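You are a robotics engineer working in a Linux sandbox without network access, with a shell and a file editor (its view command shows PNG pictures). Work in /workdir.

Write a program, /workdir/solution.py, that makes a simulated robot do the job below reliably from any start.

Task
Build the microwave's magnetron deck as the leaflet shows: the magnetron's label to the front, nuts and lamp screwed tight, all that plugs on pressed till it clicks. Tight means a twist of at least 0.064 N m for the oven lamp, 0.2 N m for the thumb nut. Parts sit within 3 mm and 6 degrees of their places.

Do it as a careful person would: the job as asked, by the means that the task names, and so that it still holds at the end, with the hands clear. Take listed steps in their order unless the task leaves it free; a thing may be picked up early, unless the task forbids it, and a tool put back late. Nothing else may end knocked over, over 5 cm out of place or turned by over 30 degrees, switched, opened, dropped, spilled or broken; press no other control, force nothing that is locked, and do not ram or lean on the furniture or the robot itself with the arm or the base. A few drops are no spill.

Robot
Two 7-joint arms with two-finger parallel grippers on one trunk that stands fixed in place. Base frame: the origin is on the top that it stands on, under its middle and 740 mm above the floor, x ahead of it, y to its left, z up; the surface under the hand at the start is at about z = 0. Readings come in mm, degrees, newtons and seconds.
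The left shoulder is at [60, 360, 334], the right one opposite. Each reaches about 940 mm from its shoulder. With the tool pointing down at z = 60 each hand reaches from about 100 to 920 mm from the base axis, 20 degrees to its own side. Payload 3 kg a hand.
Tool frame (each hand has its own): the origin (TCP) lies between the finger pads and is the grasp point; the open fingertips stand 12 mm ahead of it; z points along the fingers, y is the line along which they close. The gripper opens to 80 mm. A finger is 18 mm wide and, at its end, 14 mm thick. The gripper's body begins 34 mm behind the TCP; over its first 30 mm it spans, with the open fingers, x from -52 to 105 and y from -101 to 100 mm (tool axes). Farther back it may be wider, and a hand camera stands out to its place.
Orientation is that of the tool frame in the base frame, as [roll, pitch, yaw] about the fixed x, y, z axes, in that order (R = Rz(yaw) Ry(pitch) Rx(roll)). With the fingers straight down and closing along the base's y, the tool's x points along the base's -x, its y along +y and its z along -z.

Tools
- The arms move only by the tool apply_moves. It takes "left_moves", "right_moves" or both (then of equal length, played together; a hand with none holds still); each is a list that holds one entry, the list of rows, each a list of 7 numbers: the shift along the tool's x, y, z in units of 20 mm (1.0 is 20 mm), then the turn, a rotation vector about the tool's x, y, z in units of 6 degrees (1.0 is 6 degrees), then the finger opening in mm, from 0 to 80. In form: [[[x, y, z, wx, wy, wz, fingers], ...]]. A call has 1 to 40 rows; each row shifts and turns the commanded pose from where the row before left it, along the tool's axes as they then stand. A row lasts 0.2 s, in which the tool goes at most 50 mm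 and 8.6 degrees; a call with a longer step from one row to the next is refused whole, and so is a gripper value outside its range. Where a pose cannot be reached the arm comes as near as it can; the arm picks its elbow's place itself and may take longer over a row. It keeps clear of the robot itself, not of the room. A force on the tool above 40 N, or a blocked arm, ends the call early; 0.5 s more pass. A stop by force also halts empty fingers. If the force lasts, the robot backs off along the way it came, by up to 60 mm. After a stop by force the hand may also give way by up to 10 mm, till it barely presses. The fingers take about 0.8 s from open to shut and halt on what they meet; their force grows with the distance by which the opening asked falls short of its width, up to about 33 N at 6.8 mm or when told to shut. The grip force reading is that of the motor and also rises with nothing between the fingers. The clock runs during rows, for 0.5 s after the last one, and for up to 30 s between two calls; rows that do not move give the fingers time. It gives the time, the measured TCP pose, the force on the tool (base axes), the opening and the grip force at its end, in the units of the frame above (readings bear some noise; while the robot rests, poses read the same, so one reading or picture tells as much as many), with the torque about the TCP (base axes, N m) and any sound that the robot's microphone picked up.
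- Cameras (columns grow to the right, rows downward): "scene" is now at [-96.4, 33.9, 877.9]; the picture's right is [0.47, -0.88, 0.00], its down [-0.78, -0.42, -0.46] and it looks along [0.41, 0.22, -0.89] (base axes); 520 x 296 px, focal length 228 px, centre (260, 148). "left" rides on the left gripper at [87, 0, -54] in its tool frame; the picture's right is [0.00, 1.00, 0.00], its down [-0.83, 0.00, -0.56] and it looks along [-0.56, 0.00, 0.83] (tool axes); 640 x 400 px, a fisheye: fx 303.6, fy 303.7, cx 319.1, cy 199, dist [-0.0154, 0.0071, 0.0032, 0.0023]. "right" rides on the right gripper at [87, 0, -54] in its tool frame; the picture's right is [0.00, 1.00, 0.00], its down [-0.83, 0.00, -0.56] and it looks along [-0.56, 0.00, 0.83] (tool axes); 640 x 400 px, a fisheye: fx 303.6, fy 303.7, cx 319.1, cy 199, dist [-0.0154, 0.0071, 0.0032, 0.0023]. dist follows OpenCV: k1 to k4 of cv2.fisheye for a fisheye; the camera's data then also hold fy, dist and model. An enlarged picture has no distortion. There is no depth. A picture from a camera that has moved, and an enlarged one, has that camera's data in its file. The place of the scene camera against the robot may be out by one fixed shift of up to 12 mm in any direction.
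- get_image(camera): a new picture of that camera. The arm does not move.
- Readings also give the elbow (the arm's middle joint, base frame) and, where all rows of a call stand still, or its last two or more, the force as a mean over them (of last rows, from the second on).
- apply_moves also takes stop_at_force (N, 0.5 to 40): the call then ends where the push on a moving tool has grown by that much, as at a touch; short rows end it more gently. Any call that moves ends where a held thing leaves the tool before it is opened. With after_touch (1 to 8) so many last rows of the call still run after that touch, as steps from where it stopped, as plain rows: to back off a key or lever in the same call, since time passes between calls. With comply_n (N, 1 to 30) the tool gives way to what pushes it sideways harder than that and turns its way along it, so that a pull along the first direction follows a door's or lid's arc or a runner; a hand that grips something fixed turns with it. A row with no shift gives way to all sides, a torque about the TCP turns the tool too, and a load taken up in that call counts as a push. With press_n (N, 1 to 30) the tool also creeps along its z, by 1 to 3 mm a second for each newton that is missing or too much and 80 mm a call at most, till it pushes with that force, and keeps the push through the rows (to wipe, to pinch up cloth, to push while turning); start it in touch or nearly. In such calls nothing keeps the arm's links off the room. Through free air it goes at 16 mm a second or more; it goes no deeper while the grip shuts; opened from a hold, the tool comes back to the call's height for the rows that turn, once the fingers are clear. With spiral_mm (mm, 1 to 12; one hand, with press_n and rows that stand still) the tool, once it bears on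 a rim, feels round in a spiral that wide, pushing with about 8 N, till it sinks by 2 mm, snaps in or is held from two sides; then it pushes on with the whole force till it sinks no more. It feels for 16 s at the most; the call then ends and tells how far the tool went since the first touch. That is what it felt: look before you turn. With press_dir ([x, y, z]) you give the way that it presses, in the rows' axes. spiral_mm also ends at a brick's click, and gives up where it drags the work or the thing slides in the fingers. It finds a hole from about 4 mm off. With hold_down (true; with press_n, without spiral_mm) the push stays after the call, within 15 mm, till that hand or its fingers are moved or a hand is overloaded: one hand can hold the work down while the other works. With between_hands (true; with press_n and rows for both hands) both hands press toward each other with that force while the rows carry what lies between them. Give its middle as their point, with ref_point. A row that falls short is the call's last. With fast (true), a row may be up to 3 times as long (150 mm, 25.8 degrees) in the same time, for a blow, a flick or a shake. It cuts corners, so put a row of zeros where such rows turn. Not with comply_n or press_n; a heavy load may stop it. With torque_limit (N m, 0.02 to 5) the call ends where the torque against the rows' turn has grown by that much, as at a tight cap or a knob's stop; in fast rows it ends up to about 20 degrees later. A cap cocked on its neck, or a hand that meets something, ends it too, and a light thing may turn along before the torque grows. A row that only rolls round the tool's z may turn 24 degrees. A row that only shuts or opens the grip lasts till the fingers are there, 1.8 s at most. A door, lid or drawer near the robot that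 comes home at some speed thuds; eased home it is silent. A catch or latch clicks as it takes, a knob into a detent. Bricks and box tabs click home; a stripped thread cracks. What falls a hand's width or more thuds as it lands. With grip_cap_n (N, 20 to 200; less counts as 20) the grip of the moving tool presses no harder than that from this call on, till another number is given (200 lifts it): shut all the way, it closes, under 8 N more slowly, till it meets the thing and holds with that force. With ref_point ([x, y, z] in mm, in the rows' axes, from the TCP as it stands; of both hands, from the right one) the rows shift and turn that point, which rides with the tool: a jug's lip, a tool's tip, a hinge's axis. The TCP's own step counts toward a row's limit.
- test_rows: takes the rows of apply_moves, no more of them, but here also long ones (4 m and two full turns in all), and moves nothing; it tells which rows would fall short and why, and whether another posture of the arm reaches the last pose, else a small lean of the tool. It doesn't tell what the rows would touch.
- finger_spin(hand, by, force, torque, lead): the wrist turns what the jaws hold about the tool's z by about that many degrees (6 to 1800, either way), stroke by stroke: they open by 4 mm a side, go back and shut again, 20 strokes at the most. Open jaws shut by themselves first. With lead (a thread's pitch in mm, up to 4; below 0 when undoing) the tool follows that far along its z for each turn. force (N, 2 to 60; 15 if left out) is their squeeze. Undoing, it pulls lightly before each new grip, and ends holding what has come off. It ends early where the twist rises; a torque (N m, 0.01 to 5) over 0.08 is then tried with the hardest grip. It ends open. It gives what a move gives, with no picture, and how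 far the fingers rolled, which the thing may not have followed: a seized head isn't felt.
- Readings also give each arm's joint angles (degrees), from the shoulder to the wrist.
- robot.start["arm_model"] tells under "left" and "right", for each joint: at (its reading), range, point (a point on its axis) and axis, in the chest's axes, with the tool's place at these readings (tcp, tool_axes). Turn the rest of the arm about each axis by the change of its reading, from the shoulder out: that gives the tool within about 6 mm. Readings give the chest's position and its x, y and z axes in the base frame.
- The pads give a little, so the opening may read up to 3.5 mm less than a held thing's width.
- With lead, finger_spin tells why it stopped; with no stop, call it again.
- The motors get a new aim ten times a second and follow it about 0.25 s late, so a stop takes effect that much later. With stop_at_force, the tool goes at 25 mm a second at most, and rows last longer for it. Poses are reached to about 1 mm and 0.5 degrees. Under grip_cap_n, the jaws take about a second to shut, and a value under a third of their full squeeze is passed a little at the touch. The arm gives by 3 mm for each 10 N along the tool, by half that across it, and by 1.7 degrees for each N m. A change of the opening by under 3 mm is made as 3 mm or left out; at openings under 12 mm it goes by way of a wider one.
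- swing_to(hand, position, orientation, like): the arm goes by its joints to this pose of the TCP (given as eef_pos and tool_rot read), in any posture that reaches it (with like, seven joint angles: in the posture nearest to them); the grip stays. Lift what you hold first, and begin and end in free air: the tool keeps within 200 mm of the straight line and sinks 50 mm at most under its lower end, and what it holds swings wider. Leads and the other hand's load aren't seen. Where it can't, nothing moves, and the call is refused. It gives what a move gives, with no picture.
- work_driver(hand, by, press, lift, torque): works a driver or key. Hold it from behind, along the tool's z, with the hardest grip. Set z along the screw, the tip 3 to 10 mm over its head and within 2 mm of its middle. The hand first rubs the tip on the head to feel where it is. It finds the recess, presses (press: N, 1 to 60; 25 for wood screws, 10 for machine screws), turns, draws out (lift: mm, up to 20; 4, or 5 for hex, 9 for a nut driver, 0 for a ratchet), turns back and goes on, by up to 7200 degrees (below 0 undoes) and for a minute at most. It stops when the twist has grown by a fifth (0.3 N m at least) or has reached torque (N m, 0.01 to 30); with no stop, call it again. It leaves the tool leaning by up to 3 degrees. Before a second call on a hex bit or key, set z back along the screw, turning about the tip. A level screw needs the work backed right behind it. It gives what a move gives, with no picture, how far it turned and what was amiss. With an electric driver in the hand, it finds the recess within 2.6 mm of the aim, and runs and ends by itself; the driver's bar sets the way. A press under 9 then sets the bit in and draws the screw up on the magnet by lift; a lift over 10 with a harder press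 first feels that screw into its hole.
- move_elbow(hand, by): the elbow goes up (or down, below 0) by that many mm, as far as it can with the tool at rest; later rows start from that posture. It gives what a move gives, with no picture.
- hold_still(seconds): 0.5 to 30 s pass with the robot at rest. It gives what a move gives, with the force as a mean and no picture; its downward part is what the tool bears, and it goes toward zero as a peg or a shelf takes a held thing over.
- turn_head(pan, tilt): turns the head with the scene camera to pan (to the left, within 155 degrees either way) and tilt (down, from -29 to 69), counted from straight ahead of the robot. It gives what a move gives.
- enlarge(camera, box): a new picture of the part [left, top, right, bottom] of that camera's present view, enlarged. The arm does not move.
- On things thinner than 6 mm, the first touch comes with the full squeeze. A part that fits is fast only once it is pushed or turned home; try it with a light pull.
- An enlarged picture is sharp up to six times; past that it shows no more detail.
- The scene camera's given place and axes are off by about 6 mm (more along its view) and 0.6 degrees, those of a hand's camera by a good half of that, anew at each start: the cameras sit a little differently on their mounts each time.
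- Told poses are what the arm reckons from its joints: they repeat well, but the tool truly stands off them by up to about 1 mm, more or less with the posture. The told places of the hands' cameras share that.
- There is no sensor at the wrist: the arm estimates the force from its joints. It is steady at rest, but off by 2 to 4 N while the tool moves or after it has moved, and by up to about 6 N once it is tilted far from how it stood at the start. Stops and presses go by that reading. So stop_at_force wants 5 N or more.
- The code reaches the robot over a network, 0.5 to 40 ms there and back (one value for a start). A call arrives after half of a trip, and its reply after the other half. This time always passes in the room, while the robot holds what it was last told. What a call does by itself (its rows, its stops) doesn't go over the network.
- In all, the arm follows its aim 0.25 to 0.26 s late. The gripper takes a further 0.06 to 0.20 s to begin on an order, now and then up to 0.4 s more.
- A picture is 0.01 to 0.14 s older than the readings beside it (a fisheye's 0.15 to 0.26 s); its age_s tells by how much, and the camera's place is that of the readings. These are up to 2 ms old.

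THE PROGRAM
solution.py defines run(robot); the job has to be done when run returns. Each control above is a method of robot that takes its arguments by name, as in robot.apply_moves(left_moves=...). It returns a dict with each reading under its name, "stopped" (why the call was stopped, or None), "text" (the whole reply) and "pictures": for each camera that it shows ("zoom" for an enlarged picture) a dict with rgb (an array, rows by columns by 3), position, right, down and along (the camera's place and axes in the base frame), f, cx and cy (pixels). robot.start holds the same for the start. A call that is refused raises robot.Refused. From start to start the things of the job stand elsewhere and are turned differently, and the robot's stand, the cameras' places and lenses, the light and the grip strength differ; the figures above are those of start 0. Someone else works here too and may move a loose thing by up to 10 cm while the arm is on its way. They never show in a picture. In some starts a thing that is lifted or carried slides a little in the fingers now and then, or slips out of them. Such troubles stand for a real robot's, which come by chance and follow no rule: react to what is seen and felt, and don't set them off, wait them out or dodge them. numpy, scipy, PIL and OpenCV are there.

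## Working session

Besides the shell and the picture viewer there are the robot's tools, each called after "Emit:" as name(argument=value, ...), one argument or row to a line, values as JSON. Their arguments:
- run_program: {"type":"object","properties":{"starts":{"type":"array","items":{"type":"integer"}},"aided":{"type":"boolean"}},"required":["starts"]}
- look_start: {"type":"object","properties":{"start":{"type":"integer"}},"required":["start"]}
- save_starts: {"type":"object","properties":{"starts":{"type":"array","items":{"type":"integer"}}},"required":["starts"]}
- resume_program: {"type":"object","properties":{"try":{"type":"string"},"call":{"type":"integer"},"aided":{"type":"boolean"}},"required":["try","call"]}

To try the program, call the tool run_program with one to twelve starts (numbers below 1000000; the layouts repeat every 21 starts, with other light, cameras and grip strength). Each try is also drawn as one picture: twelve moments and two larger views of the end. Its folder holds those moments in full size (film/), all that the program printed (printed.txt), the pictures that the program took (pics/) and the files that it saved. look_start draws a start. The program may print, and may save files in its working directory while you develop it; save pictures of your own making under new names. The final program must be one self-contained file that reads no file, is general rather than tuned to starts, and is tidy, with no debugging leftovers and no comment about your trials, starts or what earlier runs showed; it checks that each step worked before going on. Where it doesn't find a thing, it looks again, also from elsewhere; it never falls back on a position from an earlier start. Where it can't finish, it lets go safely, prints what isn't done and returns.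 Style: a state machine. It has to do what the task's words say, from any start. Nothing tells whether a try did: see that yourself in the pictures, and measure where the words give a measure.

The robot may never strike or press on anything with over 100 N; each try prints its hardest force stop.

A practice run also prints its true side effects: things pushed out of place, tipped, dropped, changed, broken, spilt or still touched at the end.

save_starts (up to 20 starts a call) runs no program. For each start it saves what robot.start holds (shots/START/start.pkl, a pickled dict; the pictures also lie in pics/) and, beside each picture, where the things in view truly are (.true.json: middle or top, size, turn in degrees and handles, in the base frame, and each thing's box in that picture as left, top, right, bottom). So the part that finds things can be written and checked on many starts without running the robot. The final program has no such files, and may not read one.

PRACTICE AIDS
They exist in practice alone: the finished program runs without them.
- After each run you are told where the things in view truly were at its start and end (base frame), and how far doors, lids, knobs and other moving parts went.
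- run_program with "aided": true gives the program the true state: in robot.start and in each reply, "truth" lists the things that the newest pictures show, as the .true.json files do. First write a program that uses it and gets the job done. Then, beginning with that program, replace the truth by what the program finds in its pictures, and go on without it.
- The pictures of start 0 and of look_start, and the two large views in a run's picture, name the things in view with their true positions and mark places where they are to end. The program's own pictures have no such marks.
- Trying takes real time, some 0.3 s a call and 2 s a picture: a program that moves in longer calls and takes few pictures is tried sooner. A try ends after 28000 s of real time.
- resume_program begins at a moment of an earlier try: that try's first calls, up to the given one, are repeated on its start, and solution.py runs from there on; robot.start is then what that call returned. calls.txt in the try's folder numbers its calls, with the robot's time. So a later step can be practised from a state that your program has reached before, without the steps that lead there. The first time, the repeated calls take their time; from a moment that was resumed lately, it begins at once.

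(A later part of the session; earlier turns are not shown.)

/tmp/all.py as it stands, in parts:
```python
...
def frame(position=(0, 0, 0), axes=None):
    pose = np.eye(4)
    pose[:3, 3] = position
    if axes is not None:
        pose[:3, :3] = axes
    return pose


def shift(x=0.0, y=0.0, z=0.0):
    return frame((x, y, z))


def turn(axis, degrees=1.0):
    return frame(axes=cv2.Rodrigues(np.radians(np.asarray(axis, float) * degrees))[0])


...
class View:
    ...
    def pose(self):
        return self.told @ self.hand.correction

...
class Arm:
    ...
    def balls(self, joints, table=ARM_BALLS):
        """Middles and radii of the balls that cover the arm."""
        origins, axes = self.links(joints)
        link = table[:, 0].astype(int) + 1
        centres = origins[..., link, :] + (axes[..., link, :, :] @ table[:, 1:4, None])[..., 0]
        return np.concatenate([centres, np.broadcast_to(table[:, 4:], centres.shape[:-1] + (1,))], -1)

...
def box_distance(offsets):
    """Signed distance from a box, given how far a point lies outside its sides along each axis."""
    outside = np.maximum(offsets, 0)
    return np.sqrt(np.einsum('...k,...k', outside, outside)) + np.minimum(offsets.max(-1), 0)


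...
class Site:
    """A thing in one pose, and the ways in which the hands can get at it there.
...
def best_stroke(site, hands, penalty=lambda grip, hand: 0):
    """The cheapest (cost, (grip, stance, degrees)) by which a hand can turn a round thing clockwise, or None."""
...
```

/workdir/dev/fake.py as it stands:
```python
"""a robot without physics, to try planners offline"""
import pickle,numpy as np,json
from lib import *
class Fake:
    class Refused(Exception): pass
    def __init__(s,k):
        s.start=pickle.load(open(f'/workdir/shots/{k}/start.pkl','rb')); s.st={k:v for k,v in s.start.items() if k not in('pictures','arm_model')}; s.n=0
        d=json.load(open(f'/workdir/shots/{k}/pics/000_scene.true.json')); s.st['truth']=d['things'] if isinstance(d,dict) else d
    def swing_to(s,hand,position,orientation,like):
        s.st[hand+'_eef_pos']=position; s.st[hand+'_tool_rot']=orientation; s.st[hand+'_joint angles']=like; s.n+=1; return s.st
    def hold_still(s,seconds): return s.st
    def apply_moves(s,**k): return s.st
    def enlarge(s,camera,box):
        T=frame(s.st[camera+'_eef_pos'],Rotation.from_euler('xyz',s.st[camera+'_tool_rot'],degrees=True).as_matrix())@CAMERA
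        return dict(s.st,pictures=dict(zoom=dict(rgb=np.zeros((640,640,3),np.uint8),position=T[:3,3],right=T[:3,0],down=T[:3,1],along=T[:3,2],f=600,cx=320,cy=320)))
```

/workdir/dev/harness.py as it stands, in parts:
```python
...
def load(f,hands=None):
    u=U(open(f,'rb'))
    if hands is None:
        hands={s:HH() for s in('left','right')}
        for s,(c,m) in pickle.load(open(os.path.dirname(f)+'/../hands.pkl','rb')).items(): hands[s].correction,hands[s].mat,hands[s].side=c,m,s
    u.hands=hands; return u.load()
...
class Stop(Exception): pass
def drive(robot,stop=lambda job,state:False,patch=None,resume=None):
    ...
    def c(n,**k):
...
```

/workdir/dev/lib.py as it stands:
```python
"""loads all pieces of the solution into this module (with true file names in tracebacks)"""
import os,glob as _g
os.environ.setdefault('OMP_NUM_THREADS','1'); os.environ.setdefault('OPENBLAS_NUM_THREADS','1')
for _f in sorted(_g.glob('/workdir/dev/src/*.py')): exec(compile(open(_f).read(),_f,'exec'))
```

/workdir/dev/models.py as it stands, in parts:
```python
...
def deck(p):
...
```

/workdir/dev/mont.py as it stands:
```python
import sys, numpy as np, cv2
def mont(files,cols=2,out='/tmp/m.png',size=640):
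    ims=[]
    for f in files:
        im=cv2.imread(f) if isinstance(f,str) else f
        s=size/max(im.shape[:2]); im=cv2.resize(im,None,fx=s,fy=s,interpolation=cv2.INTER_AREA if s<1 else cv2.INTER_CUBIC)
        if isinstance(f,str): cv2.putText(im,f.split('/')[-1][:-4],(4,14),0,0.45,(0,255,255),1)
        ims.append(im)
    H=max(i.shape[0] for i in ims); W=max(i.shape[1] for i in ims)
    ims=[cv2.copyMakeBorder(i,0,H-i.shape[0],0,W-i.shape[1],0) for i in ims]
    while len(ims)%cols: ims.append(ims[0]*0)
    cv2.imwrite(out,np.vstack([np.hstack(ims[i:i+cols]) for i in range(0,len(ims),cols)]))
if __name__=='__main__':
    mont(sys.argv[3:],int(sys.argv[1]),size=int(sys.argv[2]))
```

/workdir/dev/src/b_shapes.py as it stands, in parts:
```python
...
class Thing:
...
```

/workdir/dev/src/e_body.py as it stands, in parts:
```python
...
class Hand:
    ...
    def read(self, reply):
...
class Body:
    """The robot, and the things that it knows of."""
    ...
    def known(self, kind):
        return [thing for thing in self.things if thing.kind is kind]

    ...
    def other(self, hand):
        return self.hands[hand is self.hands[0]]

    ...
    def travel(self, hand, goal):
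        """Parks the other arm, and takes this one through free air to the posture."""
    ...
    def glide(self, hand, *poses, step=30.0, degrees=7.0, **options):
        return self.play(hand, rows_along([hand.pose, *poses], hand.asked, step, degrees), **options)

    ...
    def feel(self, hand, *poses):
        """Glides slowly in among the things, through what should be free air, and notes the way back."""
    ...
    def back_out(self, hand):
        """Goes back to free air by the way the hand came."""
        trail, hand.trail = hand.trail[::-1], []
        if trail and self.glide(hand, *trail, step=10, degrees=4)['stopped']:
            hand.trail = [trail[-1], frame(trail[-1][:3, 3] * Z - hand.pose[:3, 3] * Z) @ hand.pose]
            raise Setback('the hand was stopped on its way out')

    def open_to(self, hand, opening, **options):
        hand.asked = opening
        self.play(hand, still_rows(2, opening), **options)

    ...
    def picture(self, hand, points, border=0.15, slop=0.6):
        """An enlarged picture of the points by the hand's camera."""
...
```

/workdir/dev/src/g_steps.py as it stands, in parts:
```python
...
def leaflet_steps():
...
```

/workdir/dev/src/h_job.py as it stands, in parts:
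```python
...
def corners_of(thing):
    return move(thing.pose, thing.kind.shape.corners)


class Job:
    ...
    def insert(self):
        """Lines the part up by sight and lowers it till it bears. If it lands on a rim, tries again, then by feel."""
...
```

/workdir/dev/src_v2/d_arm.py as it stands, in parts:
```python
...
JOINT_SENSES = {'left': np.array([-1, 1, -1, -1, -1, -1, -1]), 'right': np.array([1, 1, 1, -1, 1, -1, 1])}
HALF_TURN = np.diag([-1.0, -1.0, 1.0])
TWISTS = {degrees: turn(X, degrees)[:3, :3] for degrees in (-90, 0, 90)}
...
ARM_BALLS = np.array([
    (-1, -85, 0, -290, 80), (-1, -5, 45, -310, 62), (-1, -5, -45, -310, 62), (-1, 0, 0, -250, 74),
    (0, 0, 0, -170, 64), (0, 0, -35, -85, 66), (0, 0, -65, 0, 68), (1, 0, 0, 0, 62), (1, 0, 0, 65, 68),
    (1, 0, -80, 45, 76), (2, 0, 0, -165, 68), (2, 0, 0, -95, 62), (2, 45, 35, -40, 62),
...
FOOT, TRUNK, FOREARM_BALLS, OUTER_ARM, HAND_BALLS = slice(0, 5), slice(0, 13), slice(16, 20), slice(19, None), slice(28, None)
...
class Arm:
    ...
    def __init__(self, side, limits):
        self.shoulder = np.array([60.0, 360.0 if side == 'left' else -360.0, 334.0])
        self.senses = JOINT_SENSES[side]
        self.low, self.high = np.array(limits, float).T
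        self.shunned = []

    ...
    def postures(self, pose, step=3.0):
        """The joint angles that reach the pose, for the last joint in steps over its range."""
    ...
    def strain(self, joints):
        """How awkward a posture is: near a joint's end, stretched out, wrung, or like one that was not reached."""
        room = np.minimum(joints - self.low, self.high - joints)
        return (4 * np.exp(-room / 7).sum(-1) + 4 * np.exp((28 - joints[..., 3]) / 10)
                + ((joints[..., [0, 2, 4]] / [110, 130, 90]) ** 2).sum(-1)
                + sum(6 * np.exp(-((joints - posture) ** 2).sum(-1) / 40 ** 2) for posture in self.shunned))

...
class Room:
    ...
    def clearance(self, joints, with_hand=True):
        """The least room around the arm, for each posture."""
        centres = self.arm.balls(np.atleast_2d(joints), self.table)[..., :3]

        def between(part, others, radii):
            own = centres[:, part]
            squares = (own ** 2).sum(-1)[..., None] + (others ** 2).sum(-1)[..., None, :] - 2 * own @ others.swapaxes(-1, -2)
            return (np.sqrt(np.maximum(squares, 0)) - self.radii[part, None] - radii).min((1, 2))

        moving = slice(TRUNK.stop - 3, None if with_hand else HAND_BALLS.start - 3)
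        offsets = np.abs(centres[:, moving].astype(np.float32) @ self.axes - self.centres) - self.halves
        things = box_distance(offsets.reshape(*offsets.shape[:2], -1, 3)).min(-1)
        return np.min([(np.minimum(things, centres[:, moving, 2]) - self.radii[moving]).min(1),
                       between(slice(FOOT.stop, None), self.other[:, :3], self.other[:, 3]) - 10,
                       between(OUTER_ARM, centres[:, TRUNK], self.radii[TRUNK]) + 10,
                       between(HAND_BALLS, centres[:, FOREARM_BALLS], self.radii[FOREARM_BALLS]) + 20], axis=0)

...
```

View /workdir/start0/pics/000_scene.png

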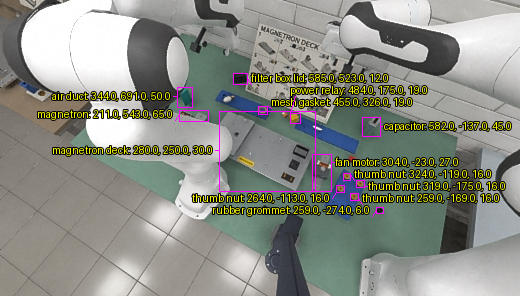

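```bash
cd /workdir/dev; cat data.py | head -40; python3 - <<'E'
import json,glob
for k in (0,3,9,16,17,18,10):
    d={}
    for f in glob.glob(f'/workdir/shots/{k}/pics/*.true.json'):
        x=json.load(open(f)); x=x['things'] if isinstance(x,dict) else x
        for t in x: d[t['name'],tuple(t['centre'])]=t
    print(k,len(d),sorted(set(n for n,_ in d)))
E
```

```text
from lib import *
import pickle,glob,time,json
from mont import mont
NAMES={'magnetron deck':DECK,'mesh gasket':GASKET,'magnetron':MAGNETRON,'fan motor':MOTOR,'air duct':DUCT,'capacitor':CAPACITOR,'rubber grommet':GROMMET,'thumb nut':NUT,'thermal cutout':CUTOUT,'filter box lid':LID,'blower wheel':WHEEL,'cartridge fuse':FUSE,'power relay':RELAY,'terminal boot':BOOT,'oven lamp':LAMP}
class H:
    def __init__(s,side): s.side=side; s.correction=np.eye(4); s.cast=None
def survey(k):
    d=pickle.load(open(sorted(glob.glob(f'/workdir/runs/*_start{k}/survey.pkl'))[-1],'rb')); hs={s:H(s) for s in('left','right')}; V=[]
    for o in d['views']:
        v=View(o['pic'],hs[o['side']]); v.cover=[Thing(fingers_at(round(o['opening'],1)),o['tool'])]; v.balls=o['balls']; v.tag=o['tag']; V.append(v)
    return V,hs,[t for t in d['truth'] if t['name'] in NAMES]
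def from_truth(t):
    k=NAMES[t['name']]; return Thing(k,frame(t['centre'])@turn(Z,t['yaw'])@frame(-k.shape.centre))
def overlay(v,things,crop=None,size=640,color=(255,0,255),others=()):
    im=v.rgb[...,::-1].copy(); A=np.array([[size/640,0,0],[0,size/640,0.]])
    if crop is not None:
        c=v.project(crop.middle); r=1.35*crop.kind.shape.radius*v.f/np.linalg.norm(crop.middle-v.pose[:3,3]); k=size/2/r; A=np.array([[k,0,size/2-k*c[0]],[0,k,size/2-k*c[1]]])
    im=cv2.warpAffine(im,A,(size,size),flags=cv2.INTER_CUBIC)
    for t in things:
        s=Sighting(v,t.kind.shape,[inv(v.pose)@t.pose],[o for o in others if o is not t],own=t); s.search(1)
        for q in s.pixels*A[0,0]+A[:,2]: cv2.circle(im,tuple((q*16).astype(int)),8,color,-1,cv2.LINE_AA,4)
    return im
0 16 ['air duct', 'blower wheel', 'capacitor', 'cartridge fuse', 'fan motor', 'filter box lid', 'magnetron', 'magnetron deck', 'mesh gasket', 'power relay', 'rubber grommet', 'thermal cutout', 'thumb nut']
3 16 ['air duct', 'capacitor', 'cartridge fuse', 'fan motor', 'filter box lid', 'magnetron', 'magnetron deck', 'mesh gasket', 'power relay', 'rubber grommet', 'terminal boot', 'thermal cutout', 'thumb nut']
9 16 ['air duct', 'blower wheel', 'capacitor', 'cartridge fuse', 'fan motor', 'filter box lid', 'magnetron', 'magnetron deck', 'mesh gasket', 'power relay', 'rubber grommet', 'terminal boot', 'thermal cutout', 'thumb nut']
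16 16 ['air duct', 'blower wheel', 'capacitor', 'cartridge fuse', 'fan motor', 'filter box lid', 'magnetron', 'magnetron deck', 'mesh gasket', 'power relay', 'terminal boot', 'thermal cutout', 'thumb nut']
17 16 ['air duct', 'blower wheel', 'capacitor', 'cartridge fuse', 'fan motor', 'filter box lid', 'magnetron', 'magnetron deck', 'mesh gasket', 'power relay', 'rubber grommet', 'thermal cutout', 'thumb nut']
18 16 ['air duct', 'blower wheel', 'capacitor', 'cartridge fuse', 'fan motor', 'filter box lid', 'magnetron', 'magnetron deck', 'mesh gasket', 'power relay', 'rubber grommet', 'thermal cutout', 'thumb nut']
10 16 ['air duct', 'blower wheel', 'capacitor', 'cartridge fuse', 'fan motor', 'filter box lid', 'magnetron', 'magnetron deck', 'mesh gasket', 'rubber grommet', 'thermal cutout', 'thumb nut']
```

```bash
cd /workdir/dev; cat > exp2.py <<'E'
from lib import *
def drag(job,k):
    b=job.body; h=b.hands[1]; deck=b.known(DECK)[0]
    def tru():
        b.picture(h,corners_of(deck),0.1); return [(t['centre'],t['yaw'],t['tilt']) for t in b.truth if 'deck' in t['name']]
    best=None
    for s in (1,-1):
        tool=deck.pose@frame((165,-5 if k%2 else 60,26.5 if k%2 else 28),np.column_stack([np.cross(s*Y,-Z),s*Y,-Z]))
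        ps=h.arm.postures(shift(z=90)@tool); c=h.arm.strain(ps)
        if best is None or c.min()<best[0]: best=(c.min(),ps[c.argmin()],tool)
    _,q,tool=best; b.travel(h,q); b.open_to(h,56); print(tru()); b.feel(h,tool); b.open_to(h,0,grip_cap_n=200); print('grip',h.opening,h.force)
    for d in ([0,-10,0],)*3+([10,0,0],)*2+([-10,0,0],)*2+([0,10,0],)*3:
        tool=frame(d)@tool; r=b.glide(h,tool,step=4); print(d,h.force.round(1),h.torque.round(2),(h.pose[:3,3]-tool[:3,3]).round(1),r['stopped'],tru())
        if r['stopped']: break
    b.open_to(h,56); b.back_out(h); print(tru())
E
cat > ../solution.py <<'E'
import sys,os; sys.path.insert(0,'/workdir/dev')
import harness,exp2
from lib import *
def run(robot):
    k=int(os.getcwd().split('start')[-1])
    j=harness.drive(robot, stop=lambda j,s: s=='study')
    if k in (0,9): exp2.drag(j,k)
E
python3 - <<'E'
import re
p='/workdir/dev/src/d_arm.py'; s=open(p).read()
s=s.replace("(-1, -5, -45, -310, 62), (-1, 0, 0, -250, 74),\n    (0, 0, 0, -170, 64),","(-1, -5, -45, -310, 62), (-1, 0, 0, -250, 74),\n    (0, 0, 0, -170, 64),")
open(p,'w').write(s)
E
```

```text
(no output)
```

Emit:
run_program(
  starts=[0,9,16,17,18,10,6,15],
  aided=true,
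)

```text
start 0: the program ran to its end; ended at 158 s after 94 calls; force stops 1, the hardest at 40 N; side effects: none; picture: runs/022_start0/film.png
truly, at the start (base frame, mm): magnetron deck middle [280.0, 250.0, 30.0], turned -90.0 degrees; mesh gasket middle [455.0, 326.0, 19.0], turned -87.0 degrees; magnetron middle [211.0, 543.0, 65.0], turned -88.0 degrees; fan motor middle [304.0, -23.0, 27.0], turned -85.0 degrees; air duct middle [344.0, 691.0, 50.0], turned 165.0 degrees; capacitor middle [582.0, -137.0, 45.0], turned -12.0 degrees; rubber grommet middle [259.0, -274.0, 6.0], turned -171.0 degrees; thumb nut middle [264.0, -113.0, 16.0], turned -96.0 degrees; thumb nut middle [259.0, -169.0, 16.0], turned -96.0 degrees; thumb nut middle [324.0, -119.0, 16.0], turned -96.0 degrees; thumb nut middle [319.0, -175.0, 16.0], turned -96.0 degrees; thermal cutout middle [484.0, 223.0, 10.0], turned 65.0 degrees; filter box lid middle [585.0, 523.0, 12.0], turned 38.0 degrees; blower wheel middle [233.0, 735.0, 14.0], turned 42.0 degrees; cartridge fuse middle [479.0, 65.0, 21.0], turned -90.0 degrees; power relay middle [484.0, 175.0, 19.0], turned -132.0 degrees
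truly, at the end (base frame, mm): magnetron deck middle [282.0, 230.0, 30.0], turned -91.0 degrees; mesh gasket middle [455.0, 326.0, 19.0], turned -87.0 degrees; magnetron middle [211.0, 543.0, 65.0], turned -88.0 degrees; fan motor middle [304.0, -23.0, 27.0], turned -85.0 degrees; air duct middle [344.0, 691.0, 50.0], turned 165.0 degrees; capacitor middle [582.0, -137.0, 45.0], turned -12.0 degrees; rubber grommet middle [259.0, -274.0, 6.0], turned -171.0 degrees; rubber grommet middle [65.0, 113.0, 6.0], turned 88.0 degrees; thumb nut middle [264.0, -113.0, 16.0], turned -96.0 degrees; thumb nut middle [259.0, -169.0, 16.0], turned -96.0 degrees; thumb nut middle [324.0, -119.0, 16.0], turned -96.0 degrees; thumb nut middle [319.0, -175.0, 16.0], turned -96.0 degrees; thermal cutout middle [484.0, 223.0, 10.0], turned 65.0 degrees; filter box lid middle [585.0, 523.0, 12.0], turned 38.0 degrees; blower wheel middle [233.0, 735.0, 14.0], turned 42.0 degrees; cartridge fuse middle [479.0, 65.0, 21.0], turned -90.0 degrees
  [v19][([280.0, 250.0, 30.0], -90.0, 0)]
grip 40.0 [ 1.9 -1.   0.5]
  [v20][0, -10, 0] [ 1.2 16.8  1.3] [ 0.34  0.38 -0.38] [-1.9  6.9  0.4] None [([278.0, 247.0, 30.0], -91.0, 0)]
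  [v21][0, -10, 0] [-5.1 19.4 -0.7] [ 0.1   0.18 -0.79] [-1.6  1.1  1.4] None [([279.0, 236.0, 30.0], -91.0, 0)]
  [v22][0, -10, 0] [-6.  19.9  1.3] [ 0.33  0.1  -0.57] [-0.2  2.1  1.1] None [([281.0, 232.0, 30.0], -91.0, 0)]
  [v23][10, 0, 0] [-1.4 -0.8  2.2] [ 0.05  0.25 -0.25] [-8.7 -1.   0.9] stopped in row 3 (right hand): the force on the tool passed its limit at 40 N (the readings are from after the stop); the commanded pose is now the measured one [([282.0, 230.0, 30.0], -91.0, 0)]
  [v24][([282.0, 230.0, 30.0], -91.0, 0)]

start 9: the program ran to its end; ended at 157 s after 92 calls; force stops 1, the hardest at 40 N; side effects: none; picture: runs/022_start9/film.png
truly, at the start (base frame, mm): magnetron deck middle [307.0, 279.0, 30.0], turned -92.0 degrees; mesh gasket middle [478.0, 370.0, 19.0], turned -90.0 degrees; magnetron middle [308.0, 555.0, 65.0], turned -90.0 degrees; fan motor middle [154.0, -174.0, 27.0], turned 169.0 degrees; air duct middle [137.0, 626.0, 50.0], turned 138.0 degrees; capacitor middle [285.0, -290.0, 45.0], turned -61.0 degrees; rubber grommet middle [430.0, -216.0, 6.0], turned 61.0 degrees; rubber grommet middle [415.0, -24.0, 6.0], turned 117.0 degrees; thumb nut middle [379.0, -118.0, 16.0], turned 81.0 degrees; thumb nut middle [369.0, -162.0, 16.0], turned -87.0 degrees; thermal cutout middle [508.0, 680.0, 10.0], turned -75.0 degrees; filter box lid middle [478.0, 445.0, 20.0], turned -90.0 degrees; blower wheel middle [405.0, 662.0, 14.0], turned -97.0 degrees; cartridge fuse middle [479.0, 65.0, 21.0], turned -90.0 degrees; power relay middle [90.0, 230.0, 14.0], turned -11.0 degrees; terminal boot middle [100.0, 150.0, 10.0], turned -138.0 degrees
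truly, at the end (base frame, mm): magnetron deck middle [305.0, 253.0, 30.0], turned -92.0 degrees; mesh gasket middle [478.0, 370.0, 19.0], turned -90.0 degrees; magnetron middle [308.0, 555.0, 65.0], turned -90.0 degrees; fan motor middle [154.0, -174.0, 27.0], turned 169.0 degrees; air duct middle [137.0, 626.0, 50.0], turned 138.0 degrees; capacitor middle [285.0, -290.0, 45.0], turned -61.0 degrees; rubber grommet middle [430.0, -216.0, 6.0], turned 61.0 degrees; rubber grommet middle [415.0, -24.0, 6.0], turned 117.0 degrees; thumb nut middle [379.0, -118.0, 16.0], turned 81.0 degrees; thermal cutout middle [508.0, 680.0, 10.0], turned -75.0 degrees; filter box lid middle [478.0, 445.0, 20.0], turned -90.0 degrees; blower wheel middle [405.0, 662.0, 14.0], turned -97.0 degrees; cartridge fuse middle [479.0, 65.0, 21.0], turned -90.0 degrees; power relay middle [90.0, 230.0, 14.0], turned -11.0 degrees; terminal boot middle [100.0, 150.0, 10.0], turned -138.0 degrees; oven lamp middle [478.0, 570.0, 35.0], turned -90.0 degrees
  [v19][([307.0, 279.0, 30.0], -92.0, 0)]
grip 36.0 [-1.  -0.5  1. ]
  [v20][0, -10, 0] [ 0.3 18.8  0. ] [-0.34  0.09 -0.11] [-1.2  6.5 -0. ] None [([306.0, 275.0, 30.0], -92.0, 0)]
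  [v21][0, -10, 0] [-2.5 17.8  0.2] [0.15 0.41 0.24] [-0.3 -0.5  0.5] None [([305.0, 257.0, 30.0], -92.0, 0)]
  [v22][0, -10, 0] [-0.6  0.   0.1] [-0.2  -0.52  0.  ] [-0.4  4.8  0.6] stopped in row 3 (right hand): the force on the tool passed its limit at 40 N (the readings are from after the stop); the commanded pose is now the measured one [([305.0, 253.0, 30.0], -92.0, 0)]
  [v23][([305.0, 253.0, 30.0], -92.0, 0)]

start 16: the program ran to its end; ended at 100 s after 69 calls; force stops 0; side effects: none; picture: runs/022_start16/film.png
truly, at the start (base frame, mm): magnetron deck middle [309.0, 233.0, 30.0], turned -91.0 degrees; mesh gasket middle [478.0, 370.0, 19.0], turned -90.0 degrees; magnetron middle [231.0, 546.0, 59.0], turned -94.0 degrees; fan motor middle [308.0, -30.0, 27.0], turned -90.0 degrees; air duct middle [358.0, 742.0, 50.0], turned -98.0 degrees; capacitor middle [290.0, -258.0, 45.0], turned -62.0 degrees; thumb nut middle [278.0, -106.0, 16.0], turned -86.0 degrees; thumb nut middle [283.0, -162.0, 16.0], turned -86.0 degrees; thumb nut middle [322.0, -108.0, 16.0], turned -61.0 degrees; thumb nut middle [343.0, -157.0, 16.0], turned -86.0 degrees; thermal cutout middle [497.0, 274.0, 10.0], turned -124.0 degrees; filter box lid middle [489.0, 699.0, 12.0], turned 173.0 degrees; blower wheel middle [242.0, 731.0, 14.0], turned -116.0 degrees; cartridge fuse middle [472.0, 85.0, 21.0], turned -88.0 degrees; power relay middle [420.0, -185.0, 14.0], turned -27.0 degrees; terminal boot middle [578.0, -165.0, 10.0], turned 132.0 degrees
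truly, at the end (base frame, mm): magnetron deck middle [309.0, 233.0, 30.0], turned -91.0 degrees; mesh gasket middle [478.0, 370.0, 19.0], turned -90.0 degrees; magnetron middle [231.0, 546.0, 59.0], turned -94.0 degrees; fan motor middle [308.0, -30.0, 27.0], turned -90.0 degrees; air duct middle [358.0, 742.0, 50.0], turned -98.0 degrees; capacitor middle [290.0, -258.0, 45.0], turned -62.0 degrees; rubber grommet middle [39.0, 88.0, 6.0], turned -41.0 degrees; rubber grommet middle [78.0, -92.0, 6.0], turned 144.0 degrees; thumb nut middle [278.0, -106.0, 16.0], turned -86.0 degrees; thumb nut middle [283.0, -162.0, 16.0], turned -86.0 degrees; thumb nut middle [322.0, -108.0, 16.0], turned -61.0 degrees; thumb nut middle [343.0, -157.0, 16.0], turned -86.0 degrees; thermal cutout middle [497.0, 274.0, 10.0], turned -124.0 degrees; filter box lid middle [489.0, 699.0, 12.0], turned 173.0 degrees; blower wheel middle [242.0, 731.0, 14.0], turned -116.0 degrees; cartridge fuse middle [472.0, 85.0, 21.0], turned -88.0 degrees

start 17: the program ran to its end; ended at 99 s after 68 calls; force stops 0; side effects: none; picture: runs/022_start17/film.png
truly, at the start (base frame, mm): magnetron deck middle [313.0, 266.0, 30.0], turned -90.0 degrees; mesh gasket middle [478.0, 370.0, 19.0], turned -90.0 degrees; magnetron middle [330.0, 554.0, 65.0], turned -81.0 degrees; fan motor middle [271.0, -29.0, 27.0], turned -91.0 degrees; air duct middle [431.0, 753.0, 50.0], turned 173.0 degrees; capacitor middle [512.0, 1.0, 53.0], turned 25.0 degrees; rubber grommet middle [419.0, -168.0, 6.0], turned 126.0 degrees; thumb nut middle [286.0, -92.0, 16.0], turned 65.0 degrees; thumb nut middle [295.0, -183.0, 16.0], turned 30.0 degrees; thumb nut middle [341.0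, -100.0, 16.0], turned -80.0 degrees; thumb nut middle [351.0, -155.0, 16.0], turned -80.0 degrees; thermal cutout middle [588.0, 494.0, 10.0], turned -21.0 degrees; filter box lid middle [472.0, 272.0, 12.0], turned -28.0 degrees; blower wheel middle [121.0, 555.0, 14.0], turned 136.0 degrees; cartridge fuse middle [479.0, 65.0, 21.0], turned -90.0 degrees; power relay middle [142.0, 164.0, 14.0], turned -15.0 degrees
truly, at the end (base frame, mm): magnetron deck middle [313.0, 266.0, 30.0], turned -90.0 degrees; mesh gasket middle [478.0, 370.0, 19.0], turned -90.0 degrees; magnetron middle [330.0, 554.0, 65.0], turned -81.0 degrees; fan motor middle [271.0, -29.0, 27.0], turned -91.0 degrees; air duct middle [431.0, 753.0, 50.0], turned 173.0 degrees; capacitor middle [512.0, 1.0, 53.0], turned 25.0 degrees; rubber grommet middle [419.0, -168.0, 6.0], turned 126.0 degrees; rubber grommet middle [107.0, 20.0, 6.0], turned -118.0 degrees; thumb nut middle [286.0, -92.0, 16.0], turned 65.0 degrees; thumb nut middle [295.0, -183.0, 16.0], turned 30.0 degrees; thumb nut middle [341.0, -100.0, 16.0], turned -80.0 degrees; thumb nut middle [351.0, -155.0, 16.0], turned -80.0 degrees; thermal cutout middle [588.0, 494.0, 10.0], turned -21.0 degrees; filter box lid middle [472.0, 272.0, 12.0], turned -28.0 degrees; blower wheel middle [121.0, 555.0, 14.0], turned 136.0 degrees; cartridge fuse middle [479.0, 65.0, 21.0], turned -90.0 degrees

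start 18: the program ran to its end; ended at 99 s after 68 calls; force stops 0; side effects: none; picture: runs/022_start18/film.png
truly, at the start (base frame, mm): magnetron deck middle [284.0, 255.0, 30.0], turned -87.0 degrees; mesh gasket middle [448.0, 308.0, 19.0], turned -91.0 degrees; magnetron middle [208.0, 586.0, 65.0], turned -78.0 degrees; fan motor middle [310.0, -47.0, 27.0], turned -117.0 degrees; air duct middle [474.0, 628.0, 50.0], turned 28.0 degrees; capacitor middle [595.0, -86.0, 45.0], turned 177.0 degrees; rubber grommet middle [507.0, -167.0, 6.0], turned 40.0 degrees; thumb nut middle [302.0, -166.0, 16.0], turned -82.0 degrees; thumb nut middle [310.0, -222.0, 16.0], turned -82.0 degrees; thumb nut middle [361.0, -158.0, 16.0], turned -82.0 degrees; thumb nut middle [369.0, -213.0, 16.0], turned -82.0 degrees; thermal cutout middle [488.0, 537.0, 18.0], turned -98.0 degrees; filter box lid middle [450.0, 383.0, 20.0], turned -91.0 degrees; blower wheel middle [156.0, 736.0, 14.0], turned -32.0 degrees; cartridge fuse middle [479.0, 65.0, 21.0], turned -90.0 degrees; power relay middle [423.0, -205.0, 14.0], turned -19.0 degrees
truly, at the end (base frame, mm): magnetron deck middle [284.0, 255.0, 30.0], turned -87.0 degrees; mesh gasket middle [448.0, 308.0, 19.0], turned -91.0 degrees; magnetron middle [208.0, 586.0, 65.0], turned -78.0 degrees; fan motor middle [310.0, -47.0, 27.0], turned -117.0 degrees; air duct middle [474.0, 628.0, 50.0], turned 28.0 degrees; capacitor middle [595.0, -86.0, 45.0], turned 177.0 degrees; rubber grommet middle [507.0, -167.0, 6.0], turned 40.0 degrees; thumb nut middle [310.0, -222.0, 16.0], turned -82.0 degrees; thumb nut middle [361.0, -158.0, 16.0], turned -82.0 degrees; thumb nut middle [369.0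, -213.0, 16.0], turned -82.0 degrees; thermal cutout middle [488.0, 537.0, 18.0], turned -98.0 degrees; filter box lid middle [450.0, 383.0, 20.0], turned -91.0 degrees; blower wheel middle [156.0, 736.0, 14.0], turned -32.0 degrees; cartridge fuse middle [479.0, 65.0, 21.0], turned -90.0 degrees; power relay middle [423.0, -205.0, 14.0], turned -19.0 degrees; terminal boot middle [519.0, -15.0, 16.0], turned -178.0 degrees

start 10: the program ran to its end; ended at 100 s after 70 calls; force stops 0; side effects: none; picture: runs/022_start10/film.png
truly, at the start (base frame, mm): magnetron deck middle [266.0, 164.0, 30.0], turned -99.0 degrees; mesh gasket middle [478.0, 270.0, 19.0], turned -90.0 degrees; magnetron middle [308.0, 455.0, 65.0], turned -90.0 degrees; fan motor middle [308.0, -130.0, 27.0], turned -90.0 degrees; air duct middle [596.0, 545.0, 50.0], turned -162.0 degrees; capacitor middle [384.0, -94.0, 16.0], turned 88.0 degrees; rubber grommet middle [419.0, -330.0, 6.0], turned -126.0 degrees; rubber grommet middle [515.0, -260.0, 6.0], turned -62.0 degrees; thumb nut middle [309.0, -210.0, 16.0], turned -98.0 degrees; thumb nut middle [301.0, -266.0, 16.0], turned -98.0 degrees; thumb nut middle [368.0, -219.0, 16.0], turned -98.0 degrees; thumb nut middle [372.0, -287.0, 16.0], turned -133.0 degrees; thermal cutout middle [558.0, 432.0, 10.0], turned 21.0 degrees; filter box lid middle [503.0, 560.0, 12.0], turned -14.0 degrees; blower wheel middle [129.0, 476.0, 14.0], turned -89.0 degrees; cartridge fuse middle [479.0, -35.0, 21.0], turned -90.0 degrees
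truly, at the end (base frame, mm): magnetron deck middle [266.0, 164.0, 30.0], turned -99.0 degrees; mesh gasket middle [478.0, 270.0, 19.0], turned -90.0 degrees; magnetron middle [308.0, 455.0, 65.0], turned -90.0 degrees; fan motor middle [308.0, -130.0, 27.0], turned -90.0 degrees; air duct middle [596.0, 545.0, 50.0], turned -162.0 degrees; capacitor middle [384.0, -94.0, 16.0], turned 88.0 degrees; rubber grommet middle [515.0, -260.0, 6.0], turned -62.0 degrees; thumb nut middle [309.0, -210.0, 16.0], turned -98.0 degrees; thumb nut middle [301.0, -266.0, 16.0], turned -98.0 degrees; thumb nut middle [368.0, -219.0, 16.0], turned -98.0 degrees; thumb nut middle [372.0, -287.0, 16.0], turned -133.0 degrees; thermal cutout middle [558.0, 432.0, 10.0], turned 21.0 degrees; filter box lid middle [503.0, 560.0, 12.0], turned -14.0 degrees; blower wheel middle [129.0, 476.0, 14.0], turned -89.0 degrees; cartridge fuse middle [479.0, -35.0, 21.0], turned -90.0 degrees; power relay middle [486.0, -209.0, 22.0], turned -67.0 degrees

start 6: the program ran to its end; ended at 101 s after 69 calls; force stops 0; side effects: none; picture: runs/022_start6/film.png
truly, at the start (base frame, mm): magnetron deck middle [297.0, 155.0, 30.0], turned -87.0 degrees; mesh gasket middle [478.0, 270.0, 19.0], turned -90.0 degrees; magnetron middle [323.0, 498.0, 65.0], turned -75.0 degrees; fan motor middle [206.0, -127.0, 27.0], turned -97.0 degrees; air duct middle [208.0, 662.0, 50.0], turned -105.0 degrees; capacitor middle [581.0, -138.0, 16.0], turned -65.0 degrees; rubber grommet middle [334.0, -121.0, 6.0], turned -164.0 degrees; thumb nut middle [277.0, -230.0, 16.0], turned -81.0 degrees; thumb nut middle [286.0, -286.0, 16.0], turned -81.0 degrees; thumb nut middle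 [337.0, -221.0, 16.0], turned -81.0 degrees; thumb nut middle [364.0, -289.0, 16.0], turned 141.0 degrees; thermal cutout middle [463.0, 112.0, 10.0], turned -55.0 degrees; filter box lid middle [478.0, 345.0, 20.0], turned -90.0 degrees; blower wheel middle [129.0, 526.0, 14.0], turned -142.0 degrees; cartridge fuse middle [470.0, -35.0, 21.0], turned -87.0 degrees; power relay middle [433.0, -232.0, 19.0], turned -26.0 degrees
truly, at the end (base frame, mm): magnetron deck middle [297.0, 155.0, 30.0], turned -87.0 degrees; mesh gasket middle [478.0, 270.0, 19.0], turned -90.0 degrees; magnetron middle [323.0, 498.0, 65.0], turned -75.0 degrees; fan motor middle [206.0, -127.0, 27.0], turned -97.0 degrees; air duct middle [208.0, 662.0, 50.0], turned -105.0 degrees; capacitor middle [581.0, -138.0, 16.0], turned -65.0 degrees; rubber grommet middle [334.0, -121.0, 6.0], turned -164.0 degrees; thumb nut middle [277.0, -230.0, 16.0], turned -81.0 degrees; thumb nut middle [286.0, -286.0, 16.0], turned -81.0 degrees; thumb nut middle [337.0, -221.0, 16.0], turned -81.0 degrees; thumb nut middle [364.0, -289.0, 16.0], turned 141.0 degrees; thermal cutout middle [463.0, 112.0, 10.0], turned -55.0 degrees; filter box lid middle [478.0, 345.0, 20.0], turned -90.0 degrees; blower wheel middle [129.0, 526.0, 14.0], turned -142.0 degrees; cartridge fuse middle [470.0, -35.0, 21.0], turned -87.0 degrees; power relay middle [433.0, -232.0, 19.0], turned -26.0 degrees

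start 15: the program ran to its end; ended at 95 s after 69 calls; force stops 0; side effects: none; picture: runs/022_start15/film.png
truly, at the start (base frame, mm): magnetron deck middle [298.0, 147.0, 30.0], turned -91.0 degrees; mesh gasket middle [476.0, 255.0, 19.0], turned -87.0 degrees; magnetron middle [270.0, 455.0, 65.0], turned -92.0 degrees; fan motor middle [255.0, -153.0, 27.0], turned -92.0 degrees; air duct middle [307.0, 608.0, 50.0], turned -46.0 degrees; capacitor middle [630.0, -210.0, 45.0], turned 29.0 degrees; rubber grommet middle [544.0, -213.0, 6.0], turned 168.0 degrees; thumb nut middle [294.0, -235.0, 16.0], turned -91.0 degrees; thumb nut middle [300.0, -308.0, 16.0], turned -124.0 degrees; thumb nut middle [354.0, -236.0, 16.0], turned -91.0 degrees; thumb nut middle [353.0, -292.0, 16.0], turned -91.0 degrees; thermal cutout middle [580.0, 459.0, 10.0], turned -155.0 degrees; filter box lid middle [463.0, 151.0, 12.0], turned -148.0 degrees; cartridge fuse middle [466.0, -49.0, 21.0], turned -89.0 degrees; power relay middle [438.0, -109.0, 22.0], turned -86.0 degrees; terminal boot middle [509.0, -140.0, 15.0], turned 4.0 degrees
truly, at the end (base frame, mm): magnetron deck middle [298.0, 147.0, 30.0], turned -91.0 degrees; mesh gasket middle [476.0, 255.0, 19.0], turned -87.0 degrees; magnetron middle [270.0, 455.0, 65.0], turned -92.0 degrees; fan motor middle [255.0, -153.0, 27.0], turned -92.0 degrees; air duct middle [307.0, 608.0, 50.0], turned -46.0 degrees; capacitor middle [630.0, -210.0, 45.0], turned 29.0 degrees; rubber grommet middle [544.0, -213.0, 6.0], turned 168.0 degrees; rubber grommet middle [93.0, 90.0, 6.0], turned 136.0 degrees; thumb nut middle [294.0, -235.0, 16.0], turned -91.0 degrees; thumb nut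 middle [300.0, -308.0, 16.0], turned -124.0 degrees; thumb nut middle [354.0, -236.0, 16.0], turned -91.0 degrees; thumb nut middle [353.0, -292.0, 16.0], turned -91.0 degrees; thermal cutout middle [580.0, 459.0, 10.0], turned -155.0 degrees; filter box lid middle [463.0, 151.0, 12.0], turned -148.0 degrees; cartridge fuse middle [466.0, -49.0, 21.0], turned -89.0 degrees; power relay middle [438.0, -109.0, 22.0], turned -86.0 degrees
```

```bash
cd /workdir/dev; cat > /tmp/p4.py <<'E'
import sys; sys.path.insert(0,'/workdir/dev')
import pickle,re,collections
from lib import *
from fake import Fake
from scipy.optimize import least_squares
j=Job(Fake(1)); L,R=j.body.hands
D=pickle.load(open('/tmp/contacts.pkl','rb'))
B=np.array([R.arm.balls(q) for why,at,q,oj,dg in D])[:,25:]; body=np.array(['body' in d[0] for d in D])
P=B[...,:3]-L.arm.shoulder*[1,1,0]
def rbox(p):
    cx,hx,hy,top,r=p[:5]
    return box_distance(np.stack([np.abs(P[...,0]-cx)-hx,np.abs(P[...,1])-hy,P[...,2]-top],-1))-r-B[...,3]
def cyl(p):
    cx,rad,top,r=p[:4]
    return box_distance(np.stack([np.hypot(P[...,0]-cx,P[...,1])-rad,P[...,2]-top],-1))-r-B[...,3]
def two(p):
    p=p.reshape(-1,3); return np.min([np.linalg.norm(P-[x,0,z],axis=-1)-r for x,z,r in p],axis=0)-B[...,3]
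for f,p0 in ((rbox,[0,20,20,100,80]),(cyl,[0,20,100,80]),(two,[0,60,100,0,120,98]),(two,[0,30,100,0,80,100,0,130,98])):
    def res(p):
        g=f(p).min(1); return np.r_[g[body],np.minimum(g[~body],0)*0.3,(p-p0)*0.02]
    r=least_squares(res,np.array(p0,float),loss='soft_l1',f_scale=3); print(f.__name__,r.x.round(),round(r.cost)); g=f(r.x); m=g.min(1)
    print('  ',np.percentile(m[body],[1,5,10,50,90,95,99]).round())
    G=collections.defaultdict(list); A=collections.defaultdict(list); H=collections.defaultdict(list)
    for x,p in zip(g[body],P[body]):
        i=x.argmin(); G[int(i)+25].append(x.min()); A[int(np.degrees(np.arctan2(p[i,1],p[i,0]))//20*20)].append(x.min()); H[int(p[i,2]//25*25)].append(x.min())
    for T in (G,A,H): print('  ','; '.join('%d: %s'%(k,np.percentile(v,[10,50,90]).round()) for k,v in sorted(T.items()) if len(v)>8))
E
python3 /tmp/p4.py
```

```text
rbox [ -4.  16.  11. 119.  84.] 4205
   [-9. -6. -5.  0.  4.  6. 13.]
   27: [ 5.  9. 14.]; 28: [-3.  1.  3.]; 30: [-6. -1.  3.]; 31: [-5.  0.  4.]; 32: [-6. -1.  7.]; 39: [-4. -1.  3.]; 40: [-5. -1.  2.]; 41: [-1.  2.  5.]; 44: [0. 2. 4.]; 45: [-0.  2.  5.]
   -100: [-3.  2.  6.]; -80: [-5.  0.  5.]; -60: [-4.  0.  4.]; -40: [-5. -0.  4.]; -20: [-3.  1.  5.]; 0: [-5. -1.  4.]
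   25: [1. 3. 5.]; 50: [-1.  2.  3.]; 75: [-4. -0.  3.]; 100: [-5. -1.  3.]; 125: [-3.  1.  5.]; 150: [-2.  2.  6.]; 175: [-10.  -5.  -1.]
cyl [ -1. 101. 145.  -2.] 3273
   [-7. -5. -4.  0.  4.  5. 11.]
   26: [-8. -2. 14.]; 27: [ 5.  7. 10.]; 28: [-3.  1.  3.]; 30: [-5. -0.  3.]; 31: [-4. -0.  3.]; 32: [-5. -2.  5.]; 39: [-4. -1.  2.]; 40: [-6. -2.  2.]; 41: [-1.  3.  5.]; 44: [1. 2. 6.]; 45: [-2.  3.  6.]
   -100: [-6. -1.  2.]; -80: [-5. -1.  4.]; -60: [-3.  0.  5.]; -40: [-3.  1.  4.]; -20: [-4. -0.  3.]; 0: [-6. -3.  1.]
   25: [1. 4. 7.]; 50: [-0.  3.  5.]; 75: [-4.  0.  4.]; 100: [-4. -0.  3.]; 125: [-4. -0.  4.]; 150: [-4.  0.  3.]
two [ -1.  58. 102.  -0. 116.  99.] 4413
   [-9. -6. -5.  0.  5.  6. 12.]
   27: [ 5.  8. 13.]; 28: [-3.  1.  4.]; 30: [-7. -1.  4.]; 31: [-5.  0.  6.]; 32: [-5.  1.  6.]; 39: [-5. -1.  4.]; 40: [-6. -1.  2.]; 41: [-2.  1.  5.]; 45: [-2.  2.  5.]
   -100: [-5. -0.  2.]; -80: [-5. -1.  4.]; -60: [-2.  1.  5.]; -40: [-4.  1.  5.]; -20: [-4. -0.  4.]; 0: [-7. -3.  3.]
   25: [-2.  1.  4.]; 50: [-5. -1.  1.]; 75: [-5.  0.  2.]; 100: [-5. -1.  3.]; 125: [-4.  1.  5.]; 150: [-3.  2.  6.]; 175: [-10.  -7.  -1.]
two [ -1.  58. 102.  -7.  80.  99.  -0. 116.  99.] 4413
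   [-9. -6. -5.  0.  5.  6. 12.]
   27: [ 5.  8. 13.]; 28: [-3.  1.  4.]; 30: [-7. -1.  4.]; 31: [-5.  0.  6.]; 32: [-5.  1.  6.]; 39: [-5. -1.  4.]; 40: [-6. -1.  2.]; 41: [-2.  1.  5.]; 45: [-2.  2.  5.]
   -100: [-5. -0.  2.]; -80: [-5. -1.  4.]; -60: [-2.  1.  5.]; -40: [-4.  1.  5.]; -20: [-4. -0.  4.]; 0: [-7. -3.  3.]
   25: [-2.  1.  4.]; 50: [-5. -1.  1.]; 75: [-5.  0.  2.]; 100: [-5. -1.  3.]; 125: [-4.  1.  5.]; 150: [-3.  2.  6.]; 175: [-10.  -7.  -1.]
```

```bash
cd /workdir/dev; python3 - <<'E'
p='/workdir/dev/src/d_arm.py'; s=open(p).read()
s=s.replace("""        return np.min([(np.minimum(things, centres[:, moving, 2]) - self.radii[moving]).min(1),
                       between(slice(FOOT.stop, None), self.other[:, :3], self.other[:, 3]) - 10,
                       between(OUTER_ARM, centres[:, TRUNK], self.radii[TRUNK]) + 10,
""","""        x, y, z = np.moveaxis(centres[:, OUTER_ARM], -1, 0)
        feet = box_distance(np.stack([np.hypot(x - SHOULDER[0], np.abs(y) - SHOULDER[1]), z], -1) - FOOT_ZONE)
        return np.min([(np.minimum(things, centres[:, moving, 2]) - self.radii[moving]).min(1),
                       (feet - self.radii[OUTER_ARM]).min(1) - self.arm.wariness,
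                       between(slice(FOOT.stop, None), self.other[:, :3], self.other[:, 3]) - 10 - self.arm.wariness,
                       between(OUTER_ARM, centres[:, TRUNK], self.radii[TRUNK]) + 10 - 2 * self.arm.wariness,
""")
s=s.replace("""HALF_TURN =""","""SHOULDER = np.array([60.0, 360.0, 334.0])
FOOT_ZONE = (100, 143)  # Radius and height of the space round each arm's foot that the robot keeps its hands out of.
HALF_TURN =""",1)
s=s.replace("self.shoulder = np.array([60.0, 360.0 if side == 'left' else -360.0, 334.0])","self.shoulder = SHOULDER * [1, 1 if side == 'left' else -1, 1]")
s=s.replace("self.shunned = []","self.shunned, self.wariness = [], 0.0")
open(p,'w').write(s)
E
cat > tmap.py <<'E'
from data import *
from fake import Fake
import sys
b=Body(Fake(0))
for h in b.hands: h.joints=PARKED
i=int(sys.argv[1]); yaw=float(sys.argv[2])
for y in map(float,sys.argv[4].split(',')):
  out=[]
  for x in map(float,sys.argv[3].split(',')):
        D=shift(x,y)@turn(Z,yaw); steps=leaflet_steps()
        b.things=[Thing(MAST,np.eye(4)),Thing(DECK,D)]
        for st in steps[:i]: b.things.append(Thing(st.kind,b.known(st.base)[0].pose@st.seat))
        st=steps[i]; r=best_stroke(Site(b,Thing(st.kind,np.eye(4)),D@st.seat,st.entry+6,notch=4),b.hands)
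        if r: g,s,d=r[1]; out.append('%3.0f %s%3d/%3d%s'%(r[0],s.hand.side[0],g.lean,d,'F' if abs(s.inner[4])>100 else ' '))
        else: out.append('    none     ')
  print('y %4.0f'%y,*out,sep=' | ',flush=True)
E
(time python3 tmap.py 5 -90 265,285,305,325,345,365 50,100,150,200 > /tmp/m1.txt) 2>/tmp/t1 & (time python3 tmap.py 5 -90 265,285,305,325,345,365 225,250,280,310 > /tmp/m2.txt); wait; cat /tmp/m1.txt /tmp/m2.txt
```

```text
y   50 |  13 r 18/ 52  |  13 r 18/ 56  |  13 r 18/ 56  |  13 r-18/ 64  |  13 r-18/ 64  |  12 r-18/ 68 
y  100 |  45 r  0/  8  |  30 l 13/ 32F |  13 r-13/ 56  |  13 r-13/ 60  |  12 r-18/ 64  |  13 r-24/ 72 
y  150 |     none      |  45 r  0/  8  |  32 r  7/ 12  |  12 r 13/ 52  |  13 r-13/ 48  |  13 r-24/ 60 
y  200 |     none      |     none      |  53 r  0/  8  |  26 r 13/ 16  |  15 r 13/ 36  |  13 r-13/ 44 
y  225 |     none      |     none      |  53 r  0/  8  |  18 r 13/ 28  |  17 r 13/ 32  |  16 r-24/ 32 
y  250 |     none      |     none      |     none      |  53 r  0/  8  |  22 r 18/ 20  |  18 r 18/ 24 
y  280 |     none      |     none      |     none      |  59 l  0/  8F |  44 l  7/ 12F |  24 l 13/ 72F
y  310 |     none      |     none      |     none      |  46 l  7/ 12F |  35 l 13/ 20F |  24 l 13/ 64F
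real	2m30.785s
user	2m27.620s
sys	0m2.023s
```

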